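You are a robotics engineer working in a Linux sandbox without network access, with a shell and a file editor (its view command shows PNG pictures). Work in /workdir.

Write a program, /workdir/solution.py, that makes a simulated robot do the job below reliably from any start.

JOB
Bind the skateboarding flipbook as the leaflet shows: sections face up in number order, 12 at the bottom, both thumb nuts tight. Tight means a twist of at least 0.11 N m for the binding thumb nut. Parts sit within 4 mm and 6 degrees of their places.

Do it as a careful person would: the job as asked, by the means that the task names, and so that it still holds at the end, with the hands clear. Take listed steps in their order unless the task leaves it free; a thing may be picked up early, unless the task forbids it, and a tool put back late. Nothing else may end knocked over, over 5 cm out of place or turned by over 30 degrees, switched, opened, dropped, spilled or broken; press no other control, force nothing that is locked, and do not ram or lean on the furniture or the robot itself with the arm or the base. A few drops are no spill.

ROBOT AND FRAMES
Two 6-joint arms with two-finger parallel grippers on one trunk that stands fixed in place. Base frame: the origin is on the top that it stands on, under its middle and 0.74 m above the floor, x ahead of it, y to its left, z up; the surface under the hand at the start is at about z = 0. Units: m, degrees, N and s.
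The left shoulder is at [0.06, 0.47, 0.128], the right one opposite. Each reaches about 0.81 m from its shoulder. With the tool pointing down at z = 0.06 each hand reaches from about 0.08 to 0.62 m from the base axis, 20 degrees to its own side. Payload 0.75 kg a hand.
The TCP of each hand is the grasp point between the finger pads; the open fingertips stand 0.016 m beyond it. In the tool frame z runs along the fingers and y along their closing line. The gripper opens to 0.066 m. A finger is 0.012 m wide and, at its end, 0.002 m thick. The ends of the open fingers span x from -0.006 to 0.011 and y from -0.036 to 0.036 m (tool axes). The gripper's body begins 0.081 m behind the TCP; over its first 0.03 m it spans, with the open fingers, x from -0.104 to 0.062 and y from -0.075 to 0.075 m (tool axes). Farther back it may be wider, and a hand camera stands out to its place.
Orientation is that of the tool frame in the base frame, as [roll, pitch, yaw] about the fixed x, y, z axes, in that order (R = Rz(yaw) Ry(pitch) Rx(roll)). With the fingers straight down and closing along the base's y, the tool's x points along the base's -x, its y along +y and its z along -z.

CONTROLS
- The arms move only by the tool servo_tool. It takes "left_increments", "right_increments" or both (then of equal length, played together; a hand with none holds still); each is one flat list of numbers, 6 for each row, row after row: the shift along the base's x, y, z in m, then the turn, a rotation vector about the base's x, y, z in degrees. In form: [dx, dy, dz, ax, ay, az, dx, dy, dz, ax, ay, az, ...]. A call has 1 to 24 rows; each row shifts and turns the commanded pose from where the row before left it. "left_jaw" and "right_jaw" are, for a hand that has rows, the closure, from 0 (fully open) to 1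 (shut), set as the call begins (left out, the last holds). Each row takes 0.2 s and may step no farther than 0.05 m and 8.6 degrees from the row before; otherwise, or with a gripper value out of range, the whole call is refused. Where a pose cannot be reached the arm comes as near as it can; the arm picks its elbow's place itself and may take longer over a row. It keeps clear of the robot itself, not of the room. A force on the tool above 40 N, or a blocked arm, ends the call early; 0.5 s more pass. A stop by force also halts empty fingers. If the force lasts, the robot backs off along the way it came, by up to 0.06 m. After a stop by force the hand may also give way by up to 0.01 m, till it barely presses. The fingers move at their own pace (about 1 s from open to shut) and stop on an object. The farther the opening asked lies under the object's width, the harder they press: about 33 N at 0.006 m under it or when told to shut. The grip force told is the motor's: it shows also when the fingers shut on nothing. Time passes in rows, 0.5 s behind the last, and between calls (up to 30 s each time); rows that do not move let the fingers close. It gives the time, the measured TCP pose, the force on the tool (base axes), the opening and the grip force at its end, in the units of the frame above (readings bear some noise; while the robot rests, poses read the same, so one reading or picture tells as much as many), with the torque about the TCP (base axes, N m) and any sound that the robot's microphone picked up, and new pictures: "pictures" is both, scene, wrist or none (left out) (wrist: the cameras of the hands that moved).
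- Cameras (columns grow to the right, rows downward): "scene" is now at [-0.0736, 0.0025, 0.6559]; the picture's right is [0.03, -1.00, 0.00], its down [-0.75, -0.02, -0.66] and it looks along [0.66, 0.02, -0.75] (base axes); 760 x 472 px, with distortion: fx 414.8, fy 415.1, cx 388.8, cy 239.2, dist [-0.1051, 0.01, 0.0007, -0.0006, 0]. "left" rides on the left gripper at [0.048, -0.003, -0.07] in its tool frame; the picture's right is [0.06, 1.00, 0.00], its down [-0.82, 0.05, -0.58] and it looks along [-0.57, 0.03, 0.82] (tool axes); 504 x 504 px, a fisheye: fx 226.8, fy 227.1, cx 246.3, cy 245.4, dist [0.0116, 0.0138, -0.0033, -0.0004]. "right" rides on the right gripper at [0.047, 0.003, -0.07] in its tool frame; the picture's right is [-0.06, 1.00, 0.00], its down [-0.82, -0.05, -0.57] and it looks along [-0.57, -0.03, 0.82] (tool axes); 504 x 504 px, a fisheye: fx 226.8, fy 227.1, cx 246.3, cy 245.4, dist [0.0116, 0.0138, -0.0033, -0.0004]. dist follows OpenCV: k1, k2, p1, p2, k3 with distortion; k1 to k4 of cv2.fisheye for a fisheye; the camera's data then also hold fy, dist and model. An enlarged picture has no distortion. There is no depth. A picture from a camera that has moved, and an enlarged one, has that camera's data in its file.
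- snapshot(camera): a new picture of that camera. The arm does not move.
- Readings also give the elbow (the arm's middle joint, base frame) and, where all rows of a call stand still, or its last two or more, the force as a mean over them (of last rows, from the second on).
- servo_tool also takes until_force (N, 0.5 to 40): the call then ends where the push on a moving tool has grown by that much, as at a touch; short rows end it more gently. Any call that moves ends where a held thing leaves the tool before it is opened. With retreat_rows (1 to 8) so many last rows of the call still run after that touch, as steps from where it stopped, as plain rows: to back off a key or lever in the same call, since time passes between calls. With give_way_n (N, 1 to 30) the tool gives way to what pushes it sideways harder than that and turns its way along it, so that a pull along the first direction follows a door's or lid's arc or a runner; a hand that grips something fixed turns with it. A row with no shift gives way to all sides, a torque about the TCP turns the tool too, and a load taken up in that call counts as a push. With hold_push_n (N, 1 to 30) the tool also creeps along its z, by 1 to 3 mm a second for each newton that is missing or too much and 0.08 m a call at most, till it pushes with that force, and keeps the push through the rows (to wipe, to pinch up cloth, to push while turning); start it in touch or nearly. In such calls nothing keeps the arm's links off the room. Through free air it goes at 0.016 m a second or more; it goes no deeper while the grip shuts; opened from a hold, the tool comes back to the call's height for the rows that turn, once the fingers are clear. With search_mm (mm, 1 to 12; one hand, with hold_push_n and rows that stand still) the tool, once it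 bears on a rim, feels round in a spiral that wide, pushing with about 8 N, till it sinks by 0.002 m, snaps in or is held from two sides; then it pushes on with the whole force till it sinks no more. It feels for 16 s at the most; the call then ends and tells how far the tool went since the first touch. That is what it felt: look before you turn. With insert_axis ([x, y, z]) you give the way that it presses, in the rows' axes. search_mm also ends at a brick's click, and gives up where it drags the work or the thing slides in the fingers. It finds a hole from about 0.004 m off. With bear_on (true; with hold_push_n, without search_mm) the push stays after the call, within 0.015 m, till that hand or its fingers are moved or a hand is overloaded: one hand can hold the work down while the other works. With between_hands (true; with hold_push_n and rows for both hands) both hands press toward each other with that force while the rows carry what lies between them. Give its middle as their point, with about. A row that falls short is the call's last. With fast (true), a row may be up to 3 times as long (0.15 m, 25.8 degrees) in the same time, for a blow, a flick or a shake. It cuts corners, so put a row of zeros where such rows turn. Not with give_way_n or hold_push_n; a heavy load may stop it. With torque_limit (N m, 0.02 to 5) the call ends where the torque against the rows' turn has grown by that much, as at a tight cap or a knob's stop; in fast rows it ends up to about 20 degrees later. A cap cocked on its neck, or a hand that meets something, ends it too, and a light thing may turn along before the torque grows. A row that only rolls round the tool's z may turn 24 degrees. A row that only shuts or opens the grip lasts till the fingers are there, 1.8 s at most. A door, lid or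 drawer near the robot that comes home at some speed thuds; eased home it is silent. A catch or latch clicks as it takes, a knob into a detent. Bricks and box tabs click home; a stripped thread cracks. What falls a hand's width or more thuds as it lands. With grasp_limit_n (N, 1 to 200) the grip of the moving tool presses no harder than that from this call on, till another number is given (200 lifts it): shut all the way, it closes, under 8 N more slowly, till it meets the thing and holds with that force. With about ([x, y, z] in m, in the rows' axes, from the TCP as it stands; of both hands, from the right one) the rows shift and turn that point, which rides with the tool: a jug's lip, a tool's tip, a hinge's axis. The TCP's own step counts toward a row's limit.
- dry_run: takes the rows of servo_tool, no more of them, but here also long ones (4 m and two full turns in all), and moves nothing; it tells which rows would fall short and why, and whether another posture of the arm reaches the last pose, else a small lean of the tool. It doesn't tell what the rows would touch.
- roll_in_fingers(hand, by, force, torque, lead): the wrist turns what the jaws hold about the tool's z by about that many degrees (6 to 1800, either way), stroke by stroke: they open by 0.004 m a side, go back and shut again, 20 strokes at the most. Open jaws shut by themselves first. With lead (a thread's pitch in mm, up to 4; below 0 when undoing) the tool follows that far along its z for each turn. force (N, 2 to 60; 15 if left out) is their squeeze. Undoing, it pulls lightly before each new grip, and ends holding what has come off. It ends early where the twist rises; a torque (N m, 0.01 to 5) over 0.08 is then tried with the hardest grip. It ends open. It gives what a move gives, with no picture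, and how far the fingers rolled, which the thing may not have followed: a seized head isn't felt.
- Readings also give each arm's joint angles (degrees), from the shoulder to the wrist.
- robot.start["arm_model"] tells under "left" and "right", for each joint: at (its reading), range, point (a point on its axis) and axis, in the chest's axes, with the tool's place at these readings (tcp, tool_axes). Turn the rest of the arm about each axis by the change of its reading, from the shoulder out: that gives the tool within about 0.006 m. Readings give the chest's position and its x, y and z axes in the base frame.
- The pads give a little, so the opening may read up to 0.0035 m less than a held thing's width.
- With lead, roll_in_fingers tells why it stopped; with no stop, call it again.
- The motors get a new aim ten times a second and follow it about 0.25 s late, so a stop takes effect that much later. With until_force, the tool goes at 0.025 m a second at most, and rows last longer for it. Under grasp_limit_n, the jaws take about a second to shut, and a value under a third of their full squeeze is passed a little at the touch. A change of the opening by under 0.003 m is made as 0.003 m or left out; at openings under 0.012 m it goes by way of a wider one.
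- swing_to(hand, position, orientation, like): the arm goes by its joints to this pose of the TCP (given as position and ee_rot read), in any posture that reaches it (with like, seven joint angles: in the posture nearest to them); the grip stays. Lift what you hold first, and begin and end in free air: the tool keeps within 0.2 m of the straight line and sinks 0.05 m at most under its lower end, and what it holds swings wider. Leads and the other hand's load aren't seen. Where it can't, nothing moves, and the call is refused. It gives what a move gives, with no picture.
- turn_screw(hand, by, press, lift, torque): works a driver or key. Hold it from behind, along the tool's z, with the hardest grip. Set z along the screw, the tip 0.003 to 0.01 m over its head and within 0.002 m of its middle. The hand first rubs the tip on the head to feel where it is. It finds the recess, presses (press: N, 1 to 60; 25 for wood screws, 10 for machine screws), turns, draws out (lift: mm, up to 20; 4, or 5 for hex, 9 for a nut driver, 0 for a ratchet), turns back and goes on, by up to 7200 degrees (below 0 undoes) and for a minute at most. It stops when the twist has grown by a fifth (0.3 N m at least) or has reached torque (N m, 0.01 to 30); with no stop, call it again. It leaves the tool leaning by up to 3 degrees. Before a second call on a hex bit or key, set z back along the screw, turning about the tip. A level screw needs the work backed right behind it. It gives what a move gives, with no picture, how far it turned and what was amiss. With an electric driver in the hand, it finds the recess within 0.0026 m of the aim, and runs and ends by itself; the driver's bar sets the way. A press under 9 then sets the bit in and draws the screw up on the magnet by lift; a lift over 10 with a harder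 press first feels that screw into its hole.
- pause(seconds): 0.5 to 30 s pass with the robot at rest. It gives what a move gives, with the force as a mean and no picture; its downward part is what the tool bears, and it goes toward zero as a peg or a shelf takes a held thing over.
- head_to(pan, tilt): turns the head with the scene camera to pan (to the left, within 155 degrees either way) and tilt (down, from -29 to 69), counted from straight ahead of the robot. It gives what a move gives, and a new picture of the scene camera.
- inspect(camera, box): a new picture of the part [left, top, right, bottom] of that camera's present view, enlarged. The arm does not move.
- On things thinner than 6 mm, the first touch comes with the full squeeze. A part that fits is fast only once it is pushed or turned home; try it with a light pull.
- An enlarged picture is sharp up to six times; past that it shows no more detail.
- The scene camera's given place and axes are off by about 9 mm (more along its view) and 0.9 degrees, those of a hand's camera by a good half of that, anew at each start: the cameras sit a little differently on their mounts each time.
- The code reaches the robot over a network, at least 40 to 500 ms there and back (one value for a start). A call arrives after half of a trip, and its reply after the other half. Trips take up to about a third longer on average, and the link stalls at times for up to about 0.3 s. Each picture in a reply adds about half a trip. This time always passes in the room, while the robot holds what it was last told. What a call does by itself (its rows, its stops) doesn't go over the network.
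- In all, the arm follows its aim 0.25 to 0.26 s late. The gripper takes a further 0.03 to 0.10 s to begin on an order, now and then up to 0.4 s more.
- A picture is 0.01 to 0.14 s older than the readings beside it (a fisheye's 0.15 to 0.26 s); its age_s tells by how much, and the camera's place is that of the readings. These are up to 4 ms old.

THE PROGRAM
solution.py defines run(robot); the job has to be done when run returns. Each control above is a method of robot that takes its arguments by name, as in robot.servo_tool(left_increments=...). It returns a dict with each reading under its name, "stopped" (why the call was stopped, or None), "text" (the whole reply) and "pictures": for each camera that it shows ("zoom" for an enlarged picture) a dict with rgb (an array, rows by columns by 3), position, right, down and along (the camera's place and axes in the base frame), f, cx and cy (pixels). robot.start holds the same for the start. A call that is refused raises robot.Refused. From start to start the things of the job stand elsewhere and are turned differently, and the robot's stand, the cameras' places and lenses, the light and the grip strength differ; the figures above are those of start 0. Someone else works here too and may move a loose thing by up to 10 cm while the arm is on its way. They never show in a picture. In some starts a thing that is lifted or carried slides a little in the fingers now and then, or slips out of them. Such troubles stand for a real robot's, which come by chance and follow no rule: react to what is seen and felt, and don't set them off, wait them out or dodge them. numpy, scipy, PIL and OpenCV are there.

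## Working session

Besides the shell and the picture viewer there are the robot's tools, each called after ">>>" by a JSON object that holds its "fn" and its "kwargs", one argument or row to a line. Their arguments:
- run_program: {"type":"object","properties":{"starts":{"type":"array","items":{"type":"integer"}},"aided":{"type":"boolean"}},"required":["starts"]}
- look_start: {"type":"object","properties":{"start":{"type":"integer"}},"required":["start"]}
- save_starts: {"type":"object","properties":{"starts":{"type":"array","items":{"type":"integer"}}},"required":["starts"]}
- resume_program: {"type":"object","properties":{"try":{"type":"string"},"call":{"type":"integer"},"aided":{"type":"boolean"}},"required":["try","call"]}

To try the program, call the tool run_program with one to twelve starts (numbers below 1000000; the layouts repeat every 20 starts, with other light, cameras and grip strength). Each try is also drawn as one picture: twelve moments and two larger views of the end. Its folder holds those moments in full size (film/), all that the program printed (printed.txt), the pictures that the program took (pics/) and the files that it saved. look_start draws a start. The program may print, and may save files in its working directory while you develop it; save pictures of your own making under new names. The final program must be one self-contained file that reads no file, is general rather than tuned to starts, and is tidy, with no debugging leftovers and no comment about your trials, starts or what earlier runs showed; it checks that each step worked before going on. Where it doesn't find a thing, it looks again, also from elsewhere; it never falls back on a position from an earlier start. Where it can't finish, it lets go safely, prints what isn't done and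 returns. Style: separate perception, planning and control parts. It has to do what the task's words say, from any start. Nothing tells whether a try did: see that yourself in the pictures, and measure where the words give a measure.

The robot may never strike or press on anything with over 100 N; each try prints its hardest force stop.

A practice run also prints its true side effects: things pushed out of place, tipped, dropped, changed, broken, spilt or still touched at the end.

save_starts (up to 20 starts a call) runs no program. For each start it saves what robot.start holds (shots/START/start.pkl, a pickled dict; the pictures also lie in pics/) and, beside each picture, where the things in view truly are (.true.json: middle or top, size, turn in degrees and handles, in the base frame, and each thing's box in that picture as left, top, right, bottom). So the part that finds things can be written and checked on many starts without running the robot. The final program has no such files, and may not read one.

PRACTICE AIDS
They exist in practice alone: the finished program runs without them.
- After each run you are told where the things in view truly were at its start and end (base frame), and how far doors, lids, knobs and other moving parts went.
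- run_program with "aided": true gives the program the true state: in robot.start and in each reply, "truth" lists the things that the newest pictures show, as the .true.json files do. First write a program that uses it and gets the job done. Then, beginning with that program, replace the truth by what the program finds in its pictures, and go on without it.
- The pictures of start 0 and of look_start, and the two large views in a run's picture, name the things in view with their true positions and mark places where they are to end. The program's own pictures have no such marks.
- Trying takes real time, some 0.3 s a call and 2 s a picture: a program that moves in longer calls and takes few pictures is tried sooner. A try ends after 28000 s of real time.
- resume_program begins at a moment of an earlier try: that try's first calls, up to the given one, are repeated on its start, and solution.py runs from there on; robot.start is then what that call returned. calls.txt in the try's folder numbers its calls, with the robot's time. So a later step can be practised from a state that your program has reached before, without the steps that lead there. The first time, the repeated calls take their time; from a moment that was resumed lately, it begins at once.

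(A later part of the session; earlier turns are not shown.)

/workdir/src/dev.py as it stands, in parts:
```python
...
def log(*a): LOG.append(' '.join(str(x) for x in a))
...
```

>>> {"fn": "run_program", "kwargs": {
  "starts": [72,73,74,75,76,77,78,79,60,107,138,162],
  "aided": true
}}

```text
start 72: the program ran to its end; ended at 1013 s after 669 calls; force stops 0; side effects: none; picture: runs/032_start72/film.png
truly, at the start (base frame, m): card section one middle [0.335, -0.22, 0.018], turned -90.0 degrees; card section two middle [0.225, 0.12, 0.018], turned -90.0 degrees; card section three middle [0.445, -0.355, 0.018], turned -90.0 degrees; card section four middle [0.335, 0.255, 0.018], turned -90.0 degrees; card section five middle [0.445, 0.255, 0.018], turned -90.0 degrees; card section six middle [0.225, -0.355, 0.018], turned -90.0 degrees; card section seven middle [0.225, 0.255, 0.018], turned -90.0 degrees; card section eight middle [0.445, -0.22, 0.018], turned -90.0 degrees; card section nine middle [0.335, 0.12, 0.018], turned -90.0 degrees; card section ten middle [0.445, 0.12, 0.018], turned -90.0 degrees; card section eleven middle [0.225, -0.22, 0.018], turned -90.0 degrees; card section twelve middle [0.335, -0.355, 0.018], turned -90.0 degrees; front cover middle [0.445, -0.05, 0.018], turned -90.0 degrees; spine bar middle [0.36, 0.005, 0.019], turned -90.0 degrees; binding thumb nut middle [0.317, -0.079, 0.016], turned 170.0 degrees; binding thumb nut middle [0.287, -0.13, 0.016], turned 113.0 degrees
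truly, at the end (base frame, m): card section one middle [0.259, -0.051, 0.054], turned -90.0 degrees; card section two middle [0.259, -0.051, 0.051], turned -90.0 degrees; card section three middle [0.258, -0.051, 0.049], turned -91.0 degrees; card section four middle [0.259, -0.051, 0.046], turned -91.0 degrees; card section five middle [0.259, -0.051, 0.044], turned -90.0 degrees; card section six middle [0.258, -0.05, 0.041], turned -91.0 degrees; card section seven middle [0.258, -0.051, 0.039], turned -91.0 degrees; card section eight middle [0.258, -0.051, 0.036], turned -91.0 degrees; card section nine middle [0.259, -0.051, 0.034], turned -90.0 degrees; card section ten middle [0.26, -0.051, 0.031], turned -89.0 degrees; card section eleven middle [0.26, -0.051, 0.029], turned -89.0 degrees; card section twelve middle [0.26, -0.051, 0.026], turned -90.0 degrees; front cover middle [0.259, -0.051, 0.056], turned -90.0 degrees; spine bar middle [0.259, -0.008, 0.059], turned -89.0 degrees; binding thumb nut middle [0.317, -0.079, 0.016], turned 170.0 degrees; binding thumb nut middle [0.287, -0.13, 0.016], turned 113.0 degrees
section 11 carry 3 ok 128
front cover None None ok 79
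FAIL ('over',) Unfinished('the spine bar is nowhere to be seen face up')

start 73: the program ran to its end; ended at 1107 s after 640 calls; force stops 0; side effects: none; picture: runs/032_start73/film.png
truly, at the start (base frame, m): card section one middle [0.385, -0.22, 0.018], turned -90.0 degrees; card section two middle [0.275, 0.12, 0.018], turned -90.0 degrees; card section three middle [0.495, -0.355, 0.018], turned -90.0 degrees; card section four middle [0.385, 0.255, 0.018], turned -90.0 degrees; card section five middle [0.495, 0.255, 0.018], turned -90.0 degrees; card section six middle [0.275, -0.355, 0.018], turned -90.0 degrees; card section seven middle [0.275, 0.255, 0.018], turned -90.0 degrees; card section eight middle [0.495, -0.22, 0.018], turned -90.0 degrees; card section nine middle [0.385, 0.12, 0.018], turned -90.0 degrees; card section ten middle [0.495, 0.12, 0.018], turned -90.0 degrees; card section eleven middle [0.275, -0.22, 0.018], turned -90.0 degrees; card section twelve middle [0.385, -0.355, 0.018], turned -90.0 degrees; front cover middle [0.495, -0.05, 0.018], turned -90.0 degrees; spine bar middle [0.41, 0.005, 0.019], turned -90.0 degrees; binding thumb nut middle [0.395, -0.053, 0.016], turned -66.0 degrees; binding thumb nut middle [0.355, -0.143, 0.016], turned -13.0 degrees
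truly, at the end (base frame, m): card section one middle [0.309, -0.05, 0.054], turned -91.0 degrees; card section two middle [0.309, -0.05, 0.051], turned -90.0 degrees; card section three middle [0.309, -0.05, 0.049], turned -91.0 degrees; card section four middle [0.309, -0.05, 0.046], turned -90.0 degrees; card section five middle [0.309, -0.05, 0.044], turned -90.0 degrees; card section six middle [0.309, -0.05, 0.041], turned -90.0 degrees; card section seven middle [0.31, -0.05, 0.039], turned -89.0 degrees; card section eight middle [0.31, -0.05, 0.036], turned -90.0 degrees; card section nine middle [0.31, -0.05, 0.034], turned -90.0 degrees; card section ten middle [0.309, -0.05, 0.031], turned -90.0 degrees; card section eleven middle [0.31, -0.05, 0.029], turned -89.0 degrees; card section twelve middle [0.309, -0.05, 0.026], turned -91.0 degrees; front cover middle [0.309, -0.05, 0.056], turned -91.0 degrees; spine bar middle [0.408, -0.017, 0.011], turned 105.0 degrees; binding thumb nut middle [0.395, -0.053, 0.016], turned -66.0 degrees; binding thumb nut middle [0.355, -0.143, 0.016], turned -13.0 degrees
section 9 beside 4 ok 114
FAIL ('carry',) Unfinished('a thing lies out of reach')

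start 74: the program ran to its end; ended at 2688 s after 1896 calls; force stops 1, the hardest at 40 N; side effects: none; picture: runs/032_start74/film.png
truly, at the start (base frame, m): card section one middle [0.285, -0.17, 0.018], turned -90.0 degrees; card section two middle [0.175, 0.17, 0.018], turned -90.0 degrees; card section three middle [0.395, -0.305, 0.018], turned -90.0 degrees; card section four middle [0.285, 0.305, 0.018], turned -90.0 degrees; card section five middle [0.395, 0.305, 0.018], turned -90.0 degrees; card section six middle [0.175, -0.305, 0.018], turned -90.0 degrees; card section seven middle [0.175, 0.305, 0.018], turned -90.0 degrees; card section eight middle [0.395, -0.17, 0.018], turned -90.0 degrees; card section nine middle [0.285, 0.17, 0.018], turned -90.0 degrees; card section ten middle [0.395, 0.17, 0.018], turned -90.0 degrees; card section eleven middle [0.175, -0.17, 0.018], turned -90.0 degrees; card section twelve middle [0.285, -0.305, 0.018], turned -90.0 degrees; front cover middle [0.395, 0.0, 0.018], turned -90.0 degrees; spine bar middle [0.31, 0.055, 0.019], turned -90.0 degrees; binding thumb nut middle [0.294, 0.011, 0.016], turned 142.0 degrees; binding thumb nut middle [0.286, -0.037, 0.016], turned 50.0 degrees
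truly, at the end (base frame, m): card section one middle [0.21, 0.001, 0.054], turned -90.0 degrees; card section two middle [0.211, 0.001, 0.052], turned -90.0 degrees; card section three middle [0.21, 0.001, 0.049], turned -90.0 degrees; card section four middle [0.21, 0.001, 0.047], turned -90.0 degrees; card section five middle [0.209, 0.001, 0.044], turned -92.0 degrees; card section six middle [0.212, 0.001, 0.042], turned -89.0 degrees; card section seven middle [0.21, 0.001, 0.039], turned -90.0 degrees; card section nine middle [0.21, 0.001, 0.034], turned -91.0 degrees; card section eleven middle [0.211, 0.001, 0.029], turned -90.0 degrees; card section twelve middle [0.21, 0.001, 0.026], turned -90.0 degrees; front cover middle [0.21, 0.0, 0.057], turned -90.0 degrees; spine bar middle [0.21, 0.043, 0.06], turned 90.0 degrees; binding thumb nut middle [0.229, 0.043, 0.068], turned -73.0 degrees; binding thumb nut middle [0.192, 0.043, 0.068], turned 85.0 degrees; yellow t-shirt middle [0.319, -0.533, 0.034], its own corners (two of the hem, then the upper outer ends) [[0.388, -0.533, 0.002], [0.331, -0.533, 0.001], [0.29, -0.439, 0.001], [0.378, -0.615, 0.005]], the middle of its top edge [0.228, -0.528, 0.002], 21% lying open; back cover middle [0.211, 0.001, 0.044], turned -90.0 degrees
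section 7 beside 4 ok 79
spine bar carry 3 ok 103
nut None ok 312
FAIL ('nut carry',) Unfinished("a nut doesn't come tight")

start 75: the program ran to its end; ended at 2050 s after 1480 calls; force stops 0; side effects: none; picture: runs/032_start75/film.png
truly, at the start (base frame, m): card section one middle [0.335, -0.27, 0.018], turned -90.0 degrees; card section two middle [0.225, 0.07, 0.018], turned -90.0 degrees; card section three middle [0.445, -0.405, 0.018], turned -90.0 degrees; card section four middle [0.335, 0.205, 0.018], turned -90.0 degrees; card section five middle [0.445, 0.205, 0.018], turned -90.0 degrees; card section six middle [0.225, -0.405, 0.018], turned -90.0 degrees; card section seven middle [0.225, 0.205, 0.018], turned -90.0 degrees; card section eight middle [0.445, -0.27, 0.018], turned -90.0 degrees; card section nine middle [0.335, 0.07, 0.018], turned -90.0 degrees; card section ten middle [0.445, 0.07, 0.018], turned -90.0 degrees; card section eleven middle [0.225, -0.27, 0.018], turned -90.0 degrees; card section twelve middle [0.335, -0.405, 0.018], turned -90.0 degrees; front cover middle [0.445, -0.1, 0.018], turned -90.0 degrees; spine bar middle [0.36, -0.045, 0.019], turned -90.0 degrees; binding thumb nut middle [0.36, -0.105, 0.016], turned -90.0 degrees; binding thumb nut middle [0.348, -0.142, 0.016], turned 47.0 degrees
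truly, at the end (base frame, m): card section one middle [0.259, -0.099, 0.054], turned -90.0 degrees; card section two middle [0.26, -0.099, 0.052], turned -90.0 degrees; card section three middle [0.259, -0.099, 0.049], turned -90.0 degrees; card section four middle [0.26, -0.099, 0.047], turned -90.0 degrees; card section five middle [0.26, -0.099, 0.044], turned -90.0 degrees; card section six middle [0.259, -0.099, 0.042], turned -91.0 degrees; card section seven middle [0.26, -0.099, 0.039], turned -90.0 degrees; card section eight middle [0.259, -0.099, 0.036], turned -91.0 degrees; card section nine middle [0.26, -0.099, 0.034], turned -90.0 degrees; card section ten middle [0.26, -0.099, 0.031], turned -90.0 degrees; card section eleven middle [0.259, -0.1, 0.029], turned -91.0 degrees; card section twelve middle [0.259, -0.1, 0.026], turned -91.0 degrees; front cover middle [0.259, -0.1, 0.057], turned -90.0 degrees; spine bar middle [0.26, -0.058, 0.06], turned -90.0 degrees; binding thumb nut middle [0.242, -0.057, 0.068], turned -32.0 degrees; binding thumb nut middle [0.279, -0.058, 0.068], turned 53.0 degrees
section 5 carry 3 ok 89
section 3 None None ok 59
spine bar over 5 ok 23
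nut None ok 394
nut 1 ok 448

start 76: the program ran to its end; ended at 1587 s after 1048 calls; force stops 0; side effects: none; picture: runs/032_start76/film.png
truly, at the start (base frame, m): card section one middle [0.335, -0.12, 0.018], turned -90.0 degrees; card section two middle [0.225, 0.22, 0.018], turned -90.0 degrees; card section three middle [0.445, -0.255, 0.018], turned -90.0 degrees; card section four middle [0.335, 0.355, 0.018], turned -90.0 degrees; card section five middle [0.445, 0.355, 0.018], turned -90.0 degrees; card section six middle [0.225, -0.255, 0.018], turned -90.0 degrees; card section seven middle [0.225, 0.355, 0.018], turned -90.0 degrees; card section eight middle [0.445, -0.12, 0.018], turned -90.0 degrees; card section nine middle [0.335, 0.22, 0.018], turned -90.0 degrees; card section ten middle [0.445, 0.22, 0.018], turned -90.0 degrees; card section eleven middle [0.225, -0.12, 0.018], turned -90.0 degrees; card section twelve middle [0.335, -0.255, 0.018], turned -90.0 degrees; front cover middle [0.445, 0.05, 0.018], turned -90.0 degrees; spine bar middle [0.36, 0.105, 0.019], turned -90.0 degrees; binding thumb nut middle [0.3, 0.128, 0.016], turned -118.0 degrees; binding thumb nut middle [0.394, 0.003, 0.016], turned -77.0 degrees
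truly, at the end (base frame, m): card section one middle [0.259, 0.049, 0.054], turned -91.0 degrees; card section two middle [0.259, 0.05, 0.052], turned -90.0 degrees; card section three middle [0.259, 0.049, 0.049], turned -91.0 degrees; card section four middle [0.259, 0.049, 0.047], turned -91.0 degrees; card section five middle [0.259, 0.049, 0.044], turned -91.0 degrees; card section six middle [0.259, 0.049, 0.042], turned -91.0 degrees; card section seven middle [0.259, 0.049, 0.039], turned -91.0 degrees; card section eight middle [0.259, 0.049, 0.037], turned -91.0 degrees; card section nine middle [0.26, 0.05, 0.034], turned -89.0 degrees; card section ten middle [0.26, 0.05, 0.031], turned -90.0 degrees; card section eleven middle [0.259, 0.05, 0.029], turned -91.0 degrees; card section twelve middle [0.259, 0.049, 0.026], turned -90.0 degrees; front cover middle [0.259, 0.049, 0.057], turned -90.0 degrees; spine bar middle [0.259, 0.091, 0.06], turned -89.0 degrees; binding thumb nut middle [0.273, 0.126, 0.016], turned 125.0 degrees; binding thumb nut middle [0.241, 0.092, 0.068], turned -84.0 degrees
section 7 beside 4 ok 77
front cover carry 1 ok 55
nut None ok 356
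FAIL ('nut carry', array([-22.54, -20.16,   0.  ]), [0, 0, 0]) Unfinished('no nut could be set on a post')

start 77: the program ran to its end; ended at 1064 s after 713 calls; force stops 0; side effects: none; picture: runs/032_start77/film.png
truly, at the start (base frame, m): card section one middle [0.385, -0.12, 0.018], turned -90.0 degrees; card section two middle [0.275, 0.22, 0.018], turned -90.0 degrees; card section three middle [0.495, -0.255, 0.018], turned -90.0 degrees; card section four middle [0.385, 0.355, 0.018], turned -90.0 degrees; card section five middle [0.495, 0.355, 0.018], turned -90.0 degrees; card section six middle [0.275, -0.255, 0.018], turned -90.0 degrees; card section seven middle [0.275, 0.355, 0.018], turned -90.0 degrees; card section eight middle [0.495, -0.12, 0.018], turned -90.0 degrees; card section nine middle [0.385, 0.22, 0.018], turned -90.0 degrees; card section ten middle [0.495, 0.22, 0.018], turned -90.0 degrees; card section eleven middle [0.275, -0.12, 0.018], turned -90.0 degrees; card section twelve middle [0.385, -0.255, 0.018], turned -90.0 degrees; front cover middle [0.495, 0.05, 0.018], turned -90.0 degrees; spine bar middle [0.41, 0.105, 0.019], turned -90.0 degrees; binding thumb nut middle [0.431, 0.064, 0.016], turned 132.0 degrees; binding thumb nut middle [0.43, 0.006, 0.016], turned 16.0 degrees
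truly, at the end (base frame, m): card section one middle [0.309, 0.049, 0.054], turned -90.0 degrees; card section two middle [0.31, 0.049, 0.051], turned -90.0 degrees; card section three middle [0.309, 0.049, 0.049], turned -90.0 degrees; card section four middle [0.309, 0.05, 0.046], turned -90.0 degrees; card section five middle [0.31, 0.05, 0.044], turned -89.0 degrees; card section six middle [0.309, 0.05, 0.041], turned -90.0 degrees; card section seven middle [0.31, 0.049, 0.039], turned -89.0 degrees; card section eight middle [0.309, 0.049, 0.036], turned -90.0 degrees; card section nine middle [0.311, 0.05, 0.034], turned -89.0 degrees; card section ten middle [0.31, 0.05, 0.031], turned -89.0 degrees; card section eleven middle [0.309, 0.05, 0.029], turned -90.0 degrees; card section twelve middle [0.31, 0.05, 0.026], turned -90.0 degrees; front cover middle [0.31, 0.05, 0.056], turned -89.0 degrees; spine bar middle [0.411, 0.105, 0.019], turned 90.0 degrees; binding thumb nut middle [0.431, 0.064, 0.016], turned 132.0 degrees; binding thumb nut middle [0.43, 0.006, 0.016], turned 16.0 degrees
section 8 None None ok 66
section 3 over 5 ok 128
front cover None None ok 62
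FAIL ('carry',) Unfinished('a thing lies out of reach')

start 78: the program ran to its end; ended at 1090 s after 713 calls; force stops 0; side effects: none; picture: runs/032_start78/film.png
truly, at the start (base frame, m): card section one middle [0.385, -0.27, 0.018], turned -90.0 degrees; card section two middle [0.275, 0.07, 0.018], turned -90.0 degrees; card section three middle [0.495, -0.405, 0.018], turned -90.0 degrees; card section four middle [0.385, 0.205, 0.018], turned -90.0 degrees; card section five middle [0.495, 0.205, 0.018], turned -90.0 degrees; card section six middle [0.275, -0.405, 0.018], turned -90.0 degrees; card section seven middle [0.275, 0.205, 0.018], turned -90.0 degrees; card section eight middle [0.495, -0.27, 0.018], turned -90.0 degrees; card section nine middle [0.385, 0.07, 0.018], turned -90.0 degrees; card section ten middle [0.495, 0.07, 0.018], turned -90.0 degrees; card section eleven middle [0.275, -0.27, 0.018], turned -90.0 degrees; card section twelve middle [0.385, -0.405, 0.018], turned -90.0 degrees; front cover middle [0.495, -0.1, 0.018], turned -90.0 degrees; spine bar middle [0.41, -0.045, 0.019], turned -90.0 degrees; binding thumb nut middle [0.415, -0.129, 0.016], turned -134.0 degrees; binding thumb nut middle [0.365, -0.18, 0.016], turned -34.0 degrees
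truly, at the end (base frame, m): card section one middle [0.31, -0.099, 0.054], turned -90.0 degrees; card section two middle [0.31, -0.099, 0.051], turned -90.0 degrees; card section three middle [0.311, -0.099, 0.049], turned -91.0 degrees; card section four middle [0.311, -0.099, 0.046], turned -89.0 degrees; card section five middle [0.31, -0.099, 0.044], turned -90.0 degrees; card section six middle [0.311, -0.099, 0.041], turned -89.0 degrees; card section seven middle [0.312, -0.099, 0.039], turned -89.0 degrees; card section eight middle [0.31, -0.099, 0.036], turned -90.0 degrees; card section nine middle [0.312, -0.099, 0.034], turned -89.0 degrees; card section ten middle [0.312, -0.099, 0.031], turned -89.0 degrees; card section eleven middle [0.311, -0.099, 0.029], turned -90.0 degrees; card section twelve middle [0.31, -0.1, 0.026], turned -90.0 degrees; front cover middle [0.31, -0.099, 0.056], turned -90.0 degrees; spine bar middle [0.313, -0.08, 0.059], turned -90.0 degrees; binding thumb nut middle [0.415, -0.129, 0.016], turned -134.0 degrees; binding thumb nut middle [0.365, -0.18, 0.016], turned -34.0 degrees
section 11 None None ok 62
section 10 None None ok 58
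section 7 None None ok 74
section 5 None None ok 71
section 2 over 5 ok 71
FAIL ('beside',) Unfinished('a thing lies out of reach')

start 79: the program ran to its end; ended at 2032 s after 1504 calls; force stops 0; side effects: none; picture: runs/032_start79/film.png
truly, at the start (base frame, m): card section one middle [0.335, -0.17, 0.018], turned -90.0 degrees; card section two middle [0.225, 0.17, 0.018], turned -90.0 degrees; card section three middle [0.445, -0.305, 0.018], turned -90.0 degrees; card section four middle [0.335, 0.305, 0.018], turned -90.0 degrees; card section five middle [0.445, 0.305, 0.018], turned -90.0 degrees; card section six middle [0.225, -0.305, 0.018], turned -90.0 degrees; card section seven middle [0.225, 0.305, 0.018], turned -90.0 degrees; card section eight middle [0.445, -0.17, 0.018], turned -90.0 degrees; card section nine middle [0.335, 0.17, 0.018], turned -90.0 degrees; card section ten middle [0.445, 0.17, 0.018], turned -90.0 degrees; card section eleven middle [0.225, -0.17, 0.018], turned -90.0 degrees; card section twelve middle [0.335, -0.305, 0.018], turned -90.0 degrees; front cover middle [0.445, 0.0, 0.018], turned -90.0 degrees; spine bar middle [0.36, 0.055, 0.019], turned -90.0 degrees; binding thumb nut middle [0.384, -0.01, 0.016], turned 104.0 degrees; binding thumb nut middle [0.344, -0.056, 0.016], turned -109.0 degrees
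truly, at the end (base frame, m): card section one middle [0.259, 0.0, 0.054], turned -90.0 degrees; card section two middle [0.259, 0.0, 0.052], turned -90.0 degrees; card section three middle [0.26, 0.001, 0.049], turned -89.0 degrees; card section five middle [0.26, 0.001, 0.044], turned -89.0 degrees; card section six middle [0.26, 0.0, 0.042], turned -90.0 degrees; card section seven middle [0.26, 0.0, 0.039], turned -90.0 degrees; card section nine middle [0.26, 0.001, 0.034], turned -90.0 degrees; card section ten middle [0.26, 0.001, 0.031], turned -90.0 degrees; card section twelve middle [0.259, 0.0, 0.026], turned -91.0 degrees; front cover middle [0.259, 0.0, 0.057], turned -90.0 degrees; spine bar middle [0.259, 0.042, 0.06], turned -90.0 degrees; binding thumb nut middle [0.241, 0.043, 0.068], turned 104.0 degrees; binding thumb nut middle [0.278, 0.043, 0.068], turned -110.0 degrees; yellow t-shirt middle [0.369, -0.533, 0.034], its own corners (two of the hem, then the upper outer ends) [[0.438, -0.533, 0.002], [0.381, -0.533, 0.001], [0.341, -0.439, 0.001], [0.428, -0.615, 0.005]], the middle of its top edge [0.278, -0.528, 0.002], 21% lying open; back cover middle [0.26, 0.001, 0.044], turned -90.0 degrees; flipbook project board middle [0.335, 0.0, 0.015], turned -90.0 degrees
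section 12 None None ok 65
section 6 None None ok 101
section 5 carry 3 ok 75
section 3 None None ok 62
section 1 None None ok 72
front cover over 5 ok 27
nut None ok 379
nut 1 ok 384

start 60: the program ran to its end; ended at 869 s after 489 calls; force stops 0; side effects: none; picture: runs/032_start60/film.png
truly, at the start (base frame, m): card section one middle [0.385, -0.22, 0.018], turned -90.0 degrees; card section two middle [0.275, 0.12, 0.018], turned -90.0 degrees; card section three middle [0.495, -0.355, 0.018], turned -90.0 degrees; card section four middle [0.385, 0.255, 0.018], turned -90.0 degrees; card section five middle [0.495, 0.255, 0.018], turned -90.0 degrees; card section six middle [0.275, -0.355, 0.018], turned -90.0 degrees; card section seven middle [0.275, 0.255, 0.018], turned -90.0 degrees; card section eight middle [0.495, -0.22, 0.018], turned -90.0 degrees; card section nine middle [0.385, 0.12, 0.018], turned -90.0 degrees; card section ten middle [0.495, 0.12, 0.018], turned -90.0 degrees; card section eleven middle [0.275, -0.22, 0.018], turned -90.0 degrees; card section twelve middle [0.385, -0.355, 0.018], turned -90.0 degrees; front cover middle [0.495, -0.05, 0.018], turned -90.0 degrees; spine bar middle [0.41, 0.005, 0.019], turned -90.0 degrees; binding thumb nut middle [0.419, -0.07, 0.016], turned -164.0 degrees; binding thumb nut middle [0.344, -0.142, 0.016], turned -50.0 degrees
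truly, at the end (base frame, m): card section one middle [0.385, -0.22, 0.018], turned -90.0 degrees; card section two middle [0.275, 0.12, 0.018], turned -90.0 degrees; card section three middle [0.495, -0.355, 0.018], turned -90.0 degrees; card section four middle [0.385, 0.255, 0.018], turned -90.0 degrees; card section five middle [0.495, 0.255, 0.018], turned -90.0 degrees; card section six middle [0.275, -0.355, 0.018], turned -90.0 degrees; card section seven middle [0.276, 0.251, 0.018], turned -90.0 degrees; card section eight middle [0.309, -0.05, 0.037], turned -90.0 degrees; card section nine middle [0.309, -0.05, 0.034], turned -89.0 degrees; card section ten middle [0.31, -0.05, 0.031], turned -89.0 degrees; card section eleven middle [0.31, -0.05, 0.029], turned -90.0 degrees; card section twelve middle [0.309, -0.05, 0.026], turned -91.0 degrees; front cover middle [0.495, -0.05, 0.018], turned -90.0 degrees; spine bar middle [0.41, 0.005, 0.019], turned -90.0 degrees; binding thumb nut middle [0.419, -0.07, 0.016], turned -164.0 degrees; binding thumb nut middle [0.344, -0.142, 0.016], turned -50.0 degrees
section 10 None None ok 56
FAIL ('carry', array([  16.22, -160.29,    0.  ]), [0, 0, 0]) Unfinished("the section 7 won't go over the posts")

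start 107: the program ran to its end; ended at 1651 s after 1242 calls; force stops 0; side effects: none; picture: runs/032_start107/film.png
truly, at the start (base frame, m): card section one middle [0.285, -0.17, 0.018], turned -90.0 degrees; card section two middle [0.175, 0.17, 0.018], turned -90.0 degrees; card section three middle [0.395, -0.305, 0.018], turned -90.0 degrees; card section four middle [0.285, 0.305, 0.018], turned -90.0 degrees; card section five middle [0.395, 0.305, 0.018], turned -90.0 degrees; card section six middle [0.175, -0.305, 0.018], turned -90.0 degrees; card section seven middle [0.175, 0.305, 0.018], turned -90.0 degrees; card section eight middle [0.395, -0.17, 0.018], turned -90.0 degrees; card section nine middle [0.285, 0.17, 0.018], turned -90.0 degrees; card section ten middle [0.395, 0.17, 0.018], turned -90.0 degrees; card section eleven middle [0.175, -0.17, 0.018], turned -90.0 degrees; card section twelve middle [0.285, -0.305, 0.018], turned -90.0 degrees; front cover middle [0.395, 0.0, 0.018], turned -90.0 degrees; spine bar middle [0.31, 0.055, 0.019], turned -90.0 degrees; binding thumb nut middle [0.294, 0.019, 0.016], turned 139.0 degrees; binding thumb nut middle [0.332, -0.047, 0.016], turned 137.0 degrees
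truly, at the end (base frame, m): card section one middle [0.209, 0.001, 0.054], turned -91.0 degrees; card section two middle [0.209, 0.001, 0.052], turned -91.0 degrees; card section three middle [0.209, 0.001, 0.049], turned -91.0 degrees; card section four middle [0.209, 0.001, 0.047], turned -91.0 degrees; card section five middle [0.209, 0.001, 0.044], turned -91.0 degrees; card section six middle [0.209, 0.001, 0.042], turned -91.0 degrees; card section seven middle [0.209, 0.001, 0.039], turned -91.0 degrees; card section eight middle [0.209, 0.001, 0.036], turned -90.0 degrees; card section nine middle [0.209, 0.001, 0.034], turned -90.0 degrees; card section ten middle [0.21, 0.001, 0.031], turned -90.0 degrees; card section eleven middle [0.21, 0.001, 0.029], turned -90.0 degrees; card section twelve middle [0.21, 0.001, 0.026], turned -90.0 degrees; front cover middle [0.209, 0.001, 0.057], turned -91.0 degrees; spine bar middle [0.209, 0.043, 0.06], turned -89.0 degrees; binding thumb nut middle [0.228, 0.043, 0.068], turned 143.0 degrees; binding thumb nut middle [0.191, 0.043, 0.068], turned 172.0 degrees
section 5 over 5 ok 25
front cover beside 4 ok 98
nut None ok 314
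nut 0 ok 329

start 138: the program ran to its end; ended at 1493 s after 1006 calls; force stops 0; side effects: none; picture: runs/032_start138/film.png
truly, at the start (base frame, m): card section one middle [0.385, -0.27, 0.018], turned -90.0 degrees; card section two middle [0.275, 0.07, 0.018], turned -90.0 degrees; card section three middle [0.495, -0.405, 0.018], turned -90.0 degrees; card section four middle [0.385, 0.205, 0.018], turned -90.0 degrees; card section five middle [0.495, 0.205, 0.018], turned -90.0 degrees; card section six middle [0.275, -0.405, 0.018], turned -90.0 degrees; card section seven middle [0.275, 0.205, 0.018], turned -90.0 degrees; card section eight middle [0.495, -0.27, 0.018], turned -90.0 degrees; card section nine middle [0.385, 0.07, 0.018], turned -90.0 degrees; card section ten middle [0.495, 0.07, 0.018], turned -90.0 degrees; card section eleven middle [0.275, -0.27, 0.018], turned -90.0 degrees; card section twelve middle [0.385, -0.405, 0.018], turned -90.0 degrees; front cover middle [0.495, -0.1, 0.018], turned -90.0 degrees; spine bar middle [0.41, -0.045, 0.019], turned -90.0 degrees; binding thumb nut middle [0.415, -0.129, 0.016], turned -134.0 degrees; binding thumb nut middle [0.365, -0.18, 0.016], turned -34.0 degrees
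truly, at the end (base frame, m): card section one middle [0.385, -0.27, 0.018], turned -90.0 degrees; card section two middle [0.275, 0.07, 0.018], turned -90.0 degrees; card section three middle [0.495, -0.405, 0.018], turned -90.0 degrees; card section four middle [0.385, 0.205, 0.018], turned -90.0 degrees; card section five middle [0.315, -0.115, 0.044], turned -83.0 degrees; card section six middle [0.309, -0.1, 0.041], turned -90.0 degrees; card section seven middle [0.31, -0.1, 0.039], turned -89.0 degrees; card section eight middle [0.309, -0.101, 0.036], turned -90.0 degrees; card section ten middle [0.31, -0.1, 0.031], turned -89.0 degrees; card section eleven middle [0.309, -0.1, 0.029], turned -90.0 degrees; card section twelve middle [0.309, -0.1, 0.026], turned -90.0 degrees; front cover middle [0.495, -0.1, 0.018], turned -90.0 degrees; spine bar middle [0.41, -0.045, 0.019], turned -90.0 degrees; binding thumb nut middle [0.415, -0.129, 0.016], turned -134.0 degrees; binding thumb nut middle [0.365, -0.18, 0.016], turned -34.0 degrees; back cover middle [0.31, -0.1, 0.044], turned -90.0 degrees
FAIL ('beside',) Unfinished("the section 5 won't go over the posts")

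start 162: the program ran to its end; ended at 820 s after 553 calls; force stops 0; side effects: none; picture: runs/032_start162/film.png
truly, at the start (base frame, m): card section one middle [0.385, -0.17, 0.018], turned -90.0 degrees; card section two middle [0.275, 0.17, 0.018], turned -90.0 degrees; card section three middle [0.495, -0.305, 0.018], turned -90.0 degrees; card section four middle [0.385, 0.305, 0.018], turned -90.0 degrees; card section five middle [0.495, 0.305, 0.018], turned -90.0 degrees; card section six middle [0.275, -0.305, 0.018], turned -90.0 degrees; card section seven middle [0.275, 0.305, 0.018], turned -90.0 degrees; card section eight middle [0.495, -0.17, 0.018], turned -90.0 degrees; card section nine middle [0.385, 0.17, 0.018], turned -90.0 degrees; card section ten middle [0.495, 0.17, 0.018], turned -90.0 degrees; card section eleven middle [0.275, -0.17, 0.018], turned -90.0 degrees; card section twelve middle [0.385, -0.305, 0.018], turned -90.0 degrees; front cover middle [0.495, 0.0, 0.018], turned -90.0 degrees; spine bar middle [0.41, 0.055, 0.019], turned -90.0 degrees; binding thumb nut middle [0.378, 0.017, 0.016], turned 121.0 degrees; binding thumb nut middle [0.372, -0.022, 0.016], turned 47.0 degrees
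truly, at the end (base frame, m): card section one middle [0.31, 0.001, 0.054], turned -90.0 degrees; card section two middle [0.31, 0.001, 0.051], turned -89.0 degrees; card section three middle [0.31, 0.001, 0.049], turned -89.0 degrees; card section four middle [0.31, 0.001, 0.046], turned -89.0 degrees; card section five middle [0.31, 0.001, 0.044], turned -89.0 degrees; card section six middle [0.309, 0.001, 0.041], turned -89.0 degrees; card section seven middle [0.31, 0.001, 0.039], turned -89.0 degrees; card section eight middle [0.31, 0.001, 0.036], turned -89.0 degrees; card section nine middle [0.31, 0.001, 0.034], turned -90.0 degrees; card section ten middle [0.309, 0.001, 0.031], turned -90.0 degrees; card section eleven middle [0.309, 0.001, 0.029], turned -90.0 degrees; card section twelve middle [0.309, 0.001, 0.026], turned -91.0 degrees; front cover middle [0.412, 0.012, 0.018], turned -87.0 degrees; spine bar middle [0.406, 0.052, 0.024], turned -89.0 degrees; binding thumb nut middle [0.378, 0.017, 0.016], turned 120.0 degrees; binding thumb nut middle [0.372, -0.022, 0.016], turned 47.0 degrees
section 2 over 5 ok 25
FAIL ('over',) Unfinished('a thing lies out of reach')
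```

```bash
cd /workdir && cat > ev.sh <<'E'
#!/bin/bash
# ev.sh run start [n]: events after the last FAULT
awk '/^FAULT/{buf=""} {buf=buf $0 "\n"} END{printf "%s",buf}' runs/$1_start$2/log.txt | grep -vE "^  (warmth|number|lying|held|tips|File|  )|^Trace|^card|^posts" | awk '/sought/{if(p)next; p=1; print; next} {p=0; print}' | head -${3:-14} | cut -c1-170
E
chmod +x ev.sh; for s in 72 73 77 78 162; do echo "--- $s"; ./ev.sh 032 $s 12; done
```

```text
--- 72
FAULT ('over',)
SLIPPED 649 [267.9  -12.02  84.4 ] ([0.259, -0.008, 0.059], -89.0, 0)
FAILED 0.066 ([0.259, -0.008, 0.059], -89.0, 0)
SEEK spine bar [267.9  -12.02  84.4 ] 0 ([0.259, -0.008, 0.059], -89.0, 0)
  sought 0.63 [269.47 -12.22  60.25] 1.0 5.1
  stray 0.33616623878479 [ 0.15 -0.43  0.02] -70
<run_path>.Unfinished: the spine bar is nowhere to be seen face up

--- 73
FAULT ('carry',)
SLIPPED 615 [401.48   9.78 110.65] ([0.408, -0.017, 0.011], 105.0, 180)
FAILED 0.0661 ([0.408, -0.017, 0.011], 105.0, 180)
SEEK spine bar [401.48   9.78 110.65] 1 ([0.408, -0.017, 0.011], 105.0, 180)
  sought 0.54 [397.99  -5.85  22.82] -1.4 13.1
  stray 0.8516286611557007 [ 0.4  -0.01  0.02] 15
SEEK spine bar [395. -11.  20.] 15 ([0.408, -0.017, 0.011], 105.0, 180)
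  sought 0.82 [399.03 -11.73  13.79] 15.8 8.5
== spine bar right ('STRAY', array([  0.98, -10.39,   6.55])) 626 1073.0
down [-0.19 -1.29 -2.56 -0.3   0.21  0.5 ]
FAILED 0.0657 ([0.408, -0.017, 0.011], 105.0, 180)
SEEK spine bar [399.03 -11.73  13.79] 16 ([0.408, -0.017, 0.011], 105.0, 180)
--- 77
FAULT ('carry',)
SOUND 666 heard: thud
SLIPPED 668 [406.53  93.93 109.37] ([0.414, 0.105, 0.019], -82.0, 0)
FAILED 0.066 ([0.414, 0.105, 0.019], -82.0, 0)
SEEK spine bar [406.53  93.93 109.37] -1 ([0.414, 0.105, 0.019], -82.0, 0)
  sought 0.88 [410.76  92.72  23.2 ] -171.8 10.8
== spine bar left ('STRAY', array([-1.2 , -0.31,  7.91])) 673 1009.7
down [ 0.79 -0.58  1.42 -0.07 -0.23  0.01]
FAILED 0.0655 ([0.411, 0.105, 0.019], 90.0, 0)
SEEK spine bar [407.83  92.93  21.  ] 0 ([0.411, 0.105, 0.019], 90.0, 0)
  sought 0.85 [409.21  93.67  23.5 ] -179.1 6.2
<run_path>.Unfinished: a thing lies out of reach
--- 78
FAULT ('beside',)
SLIPPED 688 [311.27 -85.78  82.26] ([0.313, -0.08, 0.059], -90.0, 0)
FAILED 0.0657 ([0.313, -0.08, 0.059], -90.0, 0)
SEEK spine bar [311.27 -85.78  82.26] 0 ([0.313, -0.08, 0.059], -90.0, 0)
  sought 0.78 [311.11 -85.25  67.45] 179.9 3.4
<run_path>.Unfinished: a thing lies out of reach

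--- 162
FAULT ('over',)
SLIPPED 487 [299.29  43.99  83.95] ([0.31, 0.042, 0.059], -89.0, 0)
FAILED 0.0658 ([0.31, 0.042, 0.059], -89.0, 0)
SEEK spine bar [299.29  43.99  83.95] 0 ([0.31, 0.042, 0.059], -89.0, 0)
  sought 0.79 [296.91  43.52  64.79] 0.4 14.8
== spine bar left ('STRAY', array([ 1.23, -2.05,  8.01])) 494 734.5
down [ 0.12  0.26 -0.47  0.31  0.08 -0.16]
MOVED 501 1 front cover [0.309, 0.001, 0.056] [0.308, 0.0, 0.101] -89.0 0
MOVED 502 1 front cover [0.308, 0.0, 0.101] [0.408, 0.011, 0.05] -90.0 1
MOVED 503 1 front cover [0.408, 0.011, 0.05] [0.411, 0.013, 0.04] -90.0 1
MOVED 504 1 front cover [0.411, 0.013, 0.04] [0.41, 0.013, 0.034] -90.0 1
MOVED 505 1 front cover [0.41, 0.013, 0.034] [0.408, 0.012, 0.03] -90.0 1
```

```bash
cd /workdir && for s in 60 138; do echo "--- $s"; ./ev.sh 032 $s 44; done
```

```text
--- 60
FAULT ('carry', array([  16.22, -160.29,    0.  ]), [0, 0, 0])
SLIPPED 300 [273.78 129.83 110.74] ([0.288, 0.099, 0.021], -91.0, 0)
FAILED 0.0659 ([0.288, 0.099, 0.021], -91.0, 0)
SEEK section 7 [272.77  87.84 110.74] -1 ([0.288, 0.099, 0.021], -91.0, 0)
  sought 0.96 [273.01  88.4   23.07] -1.0 1.2
== section 7 left ('STRAY', array([  0.1 , -85.28,  11.19])) 305 505.5
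down [ 2.42  0.1   1.64  0.25 -0.07 -0.28]
FAILED 0.0659 ([0.275, 0.256, 0.018], -91.0, 0)
SEEK section 7 [260.26 245.32  20.  ] 0 ([0.275, 0.256, 0.018], -91.0, 0)
  sought 1.0 [261.35 247.65  24.44] -1.3 0.2
== section 7 left ('STRAY', array([ -0.02, -38.46,  11.43])) 332 556.0
down [ 0.61  0.64 -0.51 -0.07 -0.14 -0.03]
FAILED 0.0659 ([0.275, 0.254, 0.018], -90.0, 0)
SEEK section 7 [260.26 245.32  20.  ] 0 ([0.275, 0.254, 0.018], -90.0, 0)
  sought 1.0 [261.38 245.88  24.6 ] -0.2 0.3
== section 7 left ('STRAY', array([ -0.03, -38.45,  11.42])) 350 591.7
down [-0.01 -0.04  0.18 -0.05 -0.18  0.  ]
FAILED 0.0659 ([0.274, 0.253, 0.018], -90.0, 0)
SEEK section 7 [260.26 245.32  20.  ] 0 ([0.274, 0.253, 0.018], -90.0, 0)
  sought 1.0 [260.54 244.26  24.58] -0.0 0.2
== section 7 left ('STRAY', array([ -0.03, -38.5 ,  11.42])) 373 635.6
down [-0.27  0.22 -0.5   0.16 -0.01 -0.31]
FAILED 0.0659 ([0.274, 0.252, 0.018], -90.0, 0)
SEEK section 7 [260.26 245.32  20.  ] 0 ([0.274, 0.252, 0.018], -90.0, 0)
  sought 1.0 [259.97 243.91  24.45] -0.2 0.5
== section 7 left ('STRAY', array([  0.  , -38.39,  11.46])) 393 674.0
down [ 0.46 -0.14 -0.31 -0.05  0.1   0.08]
FAILED 0.0659 ([0.274, 0.253, 0.018], -90.0, 0)
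SEEK section 7 [260.26 245.32  20.  ] 0 ([0.274, 0.253, 0.018], -90.0, 0)
  sought 1.0 [260.62 244.41  24.56] 0.1 0.6
== section 7 left ('STRAY', array([ -0.09, -38.43,  11.26])) 411 711.1
down [ 0.73  0.72  0.05 -0.14 -0.23 -0.3 ]
FAILED 0.0659 ([0.273, 0.255, 0.018], -90.0, 0)
SEEK section 7 [260.26 245.32  20.  ] 0 ([0.273, 0.255, 0.018], -90.0, 0)
  sought 1.0 [259.58 246.37  24.62] -0.0 0.4
== section 7 left ('STRAY', array([ -0.06, -38.45,  11.33])) 430 748.6
down [ 0.66  0.64 -0.39  0.15  0.1  -0.11]
FAILED 0.0659 ([0.274, 0.254, 0.018], -90.0, 0)
SEEK section 7 [260.26 245.32  20.  ] 0 ([0.274, 0.254, 0.018], -90.0, 0)
  sought 1.0 [260.51 245.91  24.32] 0.1 0.4
== section 7 left ('STRAY', array([ -0.07, -38.45,  11.32])) 448 784.9
down [ 0.69  0.98  0.37 -0.24 -0.23 -0.3 ]
FAILED 0.0659 ([0.276, 0.252, 0.018], -90.0, 0)
SEEK section 7 [260.26 245.32  20.  ] 0 ([0.276, 0.252, 0.018], -90.0, 0)
--- 138
FAULT ('beside',)
SLIPPED 287 [311.44 -83.44  80.42] ([0.315, -0.121, 0.044], -90.0, 0)
FAILED 0.0658 ([0.315, -0.121, 0.044], -90.0, 0)
SEEK section 5 [ 311.14 -125.44   80.42] 0 ([0.315, -0.121, 0.044], -90.0, 0)
  sought 0.98 [ 311.24 -125.62   46.01] -0.3 1.1
== section 5 left ('STRAY', array([  0.09, -32.96,  14.25])) 296 441.2
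down [-0.11  0.64  1.75 -0.27 -0.18 -0.15]
MOVED 307 1 section 6 [0.312, -0.099, 0.041] [0.314, -0.1, 0.099] -88.0 3
MOVED 308 1 section 6 [0.314, -0.1, 0.099] [0.494, 0.225, 0.05] -88.0 3
MOVED 309 1 section 6 [0.494, 0.225, 0.05] [0.498, 0.23, 0.041] -89.0 3
MOVED 310 1 section 6 [0.498, 0.23, 0.041] [0.494, 0.226, 0.033] -88.0 3
MOVED 311 1 section 6 [0.494, 0.226, 0.033] [0.493, 0.226, 0.02] -88.0 3
FAILED 0.0661 ([0.493, 0.205, 0.021], -90.0, 0)
SEEK section 5 [491.64 199.19  20.  ] 0 ([0.493, 0.205, 0.021], -90.0, 0)
  sought 0.99 [490.7  198.54  23.21] 0.2 1.6
== section 5 left 20 319 480.4
down [-0.24  0.37  0.02 -0.44 -0.43 -0.37]
MOVED 330 1 section 6 [0.494, 0.225, 0.018] [0.492, 0.229, 0.102] -89.0 0
MOVED 332 1 section 6 [0.492, 0.229, 0.102] [0.312, -0.1, 0.087] -89.0 0
MOVED 333 1 section 6 [0.312, -0.1, 0.087] [0.314, -0.099, 0.08] -89.0 1
MOVED 335 1 section 6 [0.314, -0.099, 0.08] [0.313, -0.078, 0.07] -89.0 1
MOVED 336 1 section 6 [0.313, -0.078, 0.07] [0.316, -0.076, 0.078] -90.0 1
MOVED 337 1 section 6 [0.316, -0.076, 0.078] [0.31, -0.078, 0.07] -89.0 1
on [-0.92  1.92 -6.46  0.7   0.15 -0.12] [4.7, -6.2, 14.4]
sunk [-2.39 -2.39] ([0.31, -0.101, 0.07], -90.0, 0)
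RETRY
MOVED 341 1 section 6 [0.31, -0.079, 0.068] [0.31, -0.078, 0.079] -89.0 1
MOVED 342 1 section 6 [0.31, -0.078, 0.079] [0.31, -0.097, 0.083] -89.0 1
MOVED 343 1 section 6 [0.31, -0.097, 0.083] [0.315, -0.097, 0.077] -90.0 0
MOVED 345 1 section 6 [0.315, -0.097, 0.077] [0.313, -0.078, 0.072] -89.0 1
MOVED 346 1 section 6 [0.313, -0.078, 0.072] [0.316, -0.075, 0.079] -90.0 1
MOVED 347 1 section 6 [0.316, -0.075, 0.079] [0.31, -0.078, 0.069] -89.0 0
MOVED 349 1 section 6 [0.31, -0.078, 0.068] [0.314, -0.077, 0.079] -89.0 1
MOVED 350 1 section 6 [0.314, -0.077, 0.079] [0.31, -0.077, 0.071] -89.0 0
on [-0.71  1.52 -6.9   0.51 -0.02 -0.02] [2.3, -0.9, 11.6]
sunk [-2.48 -2.5 ] ([0.31, -0.101, 0.071], -90.0, 0)
RETRY
MOVED 354 1 section 6 [0.31, -0.079, 0.068] [0.312, -0.078, 0.082] -89.0 1
MOVED 355 1 section 6 [0.312, -0.078, 0.082] [0.31, -0.098, 0.079] -90.0 1
MOVED 356 1 section 6 [0.31, -0.098, 0.079] [0.314, -0.099, 0.086] -90.0 1
MOVED 358 1 section 6 [0.314, -0.099, 0.085] [0.309, -0.079, 0.073] -89.0 1
MOVED 359 1 section 6 [0.309, -0.079, 0.073] [0.313, -0.077, 0.079] -89.0 1
MOVED 360 1 section 6 [0.313, -0.077, 0.079] [0.311, -0.077, 0.071] -89.0 1
MOVED 361 1 section 6 [0.311, -0.077, 0.071] [0.309, -0.077, 0.068] -89.0 0
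```

```bash
cd /workdir && for s in 72 73 74 75 76 77 78 79 60 107 138 162; do echo "--- $s: $(awk '/^FAULT/{f=1} /^STATE/{f=0} /^==/{p=$2 $3} !f && /^(SLIPPED|RETRY|HALT|MISGRIP|STOPPED|REFUSED|SEEK|MOVED|FAILED|  TOO)/{printf "%s:%s ", p, $1}' runs/032_start$s/log.txt | sed 's/section/s/g' | cut -c1-500)"; done; grep -n "^== nut" runs/032_start7[459]/log.txt | cut -c1-100
```

```text
--- 72: s6:RETRY frontcover:RETRY frontcover:RETRY 
--- 73: s4:RETRY s1:RETRY 
--- 74: s5:RETRY nutleft:STOPPED nutleft:HALT nutleft:SLIPPED 
--- 75: s3:RETRY s3:RETRY frontcover:RETRY 
--- 76: s3:RETRY s1:RETRY s1:RETRY 
--- 77: s9:RETRY s8:RETRY frontcover:RETRY frontcover:RETRY 
--- 78: s11:RETRY s11:RETRY s10:RETRY s9:RETRY s7:RETRY s7:RETRY s7:RETRY s5:FAILED s5:SEEK s4:RETRY 
--- 79: s12:RETRY s11:STOPPED s11:HALT s11:SLIPPED s11:FAILED s11:SEEK s6:RETRY s6:RETRY s6:RETRY s3:RETRY s1:RETRY s1:RETRY 
--- 60: s10:RETRY s8:RETRY 
--- 107: s6:RETRY s1:RETRY spinebar:RETRY 
--- 138: s8:STOPPED s8:HALT s8:SLIPPED s8:FAILED s8:SEEK 
--- 162: s1:STOPPED s1:HALT s1:SLIPPED s1:FAILED s1:SEEK s1:RETRY 
runs/032_start74/log.txt:358:== nut left [-0.71 -0.71  0.  ] 609 837.5
runs/032_start74/log.txt:368:== nut left [-1. -0.  0.] 626 860.9
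runs/032_start74/log.txt:372:== nut right [-0.97  0.26  0.  ] 637 873.8
runs/032_start74/log.txt:419:== nut left [-1. -0.  0.] 921 1272.3
runs/032_start74/log.txt:422:== nut left [-1. -0.  0.] 929 1281.7
runs/032_start74/log.txt:425:== nut left [ 1. -0.  0.] 937 1288.6
runs/032_start74/log.txt:428:== nut right [-1.  0.  0.] 951 1314.3
runs/032_start74/log.txt:431:== nut left [-0.98 -0.    0.17] 966 1332.4
runs/032_start74/log.txt:440:== nut left [-0.98 -0.    0.17] 990 1362.9
runs/032_start75/log.txt:328:== nut right [0. 1. 0.] 636 836.2
runs/032_start75/log.txt:385:== nut right [0. 1. 0.] 1032 1403.8
runs/032_start75/log.txt:393:== nut right [-0.26  0.97  0.  ] 1055 1432.4
runs/032_start79/log.txt:352:== nut right [-0.87  0.5   0.  ] 763 994.5
runs/032_start79/log.txt:403:== nut right [-0.5   0.87  0.  ] 1121 1499.3
runs/032_start79/log.txt:411:== nut left [ 0. -1.  0.] 1142 1529.2
```

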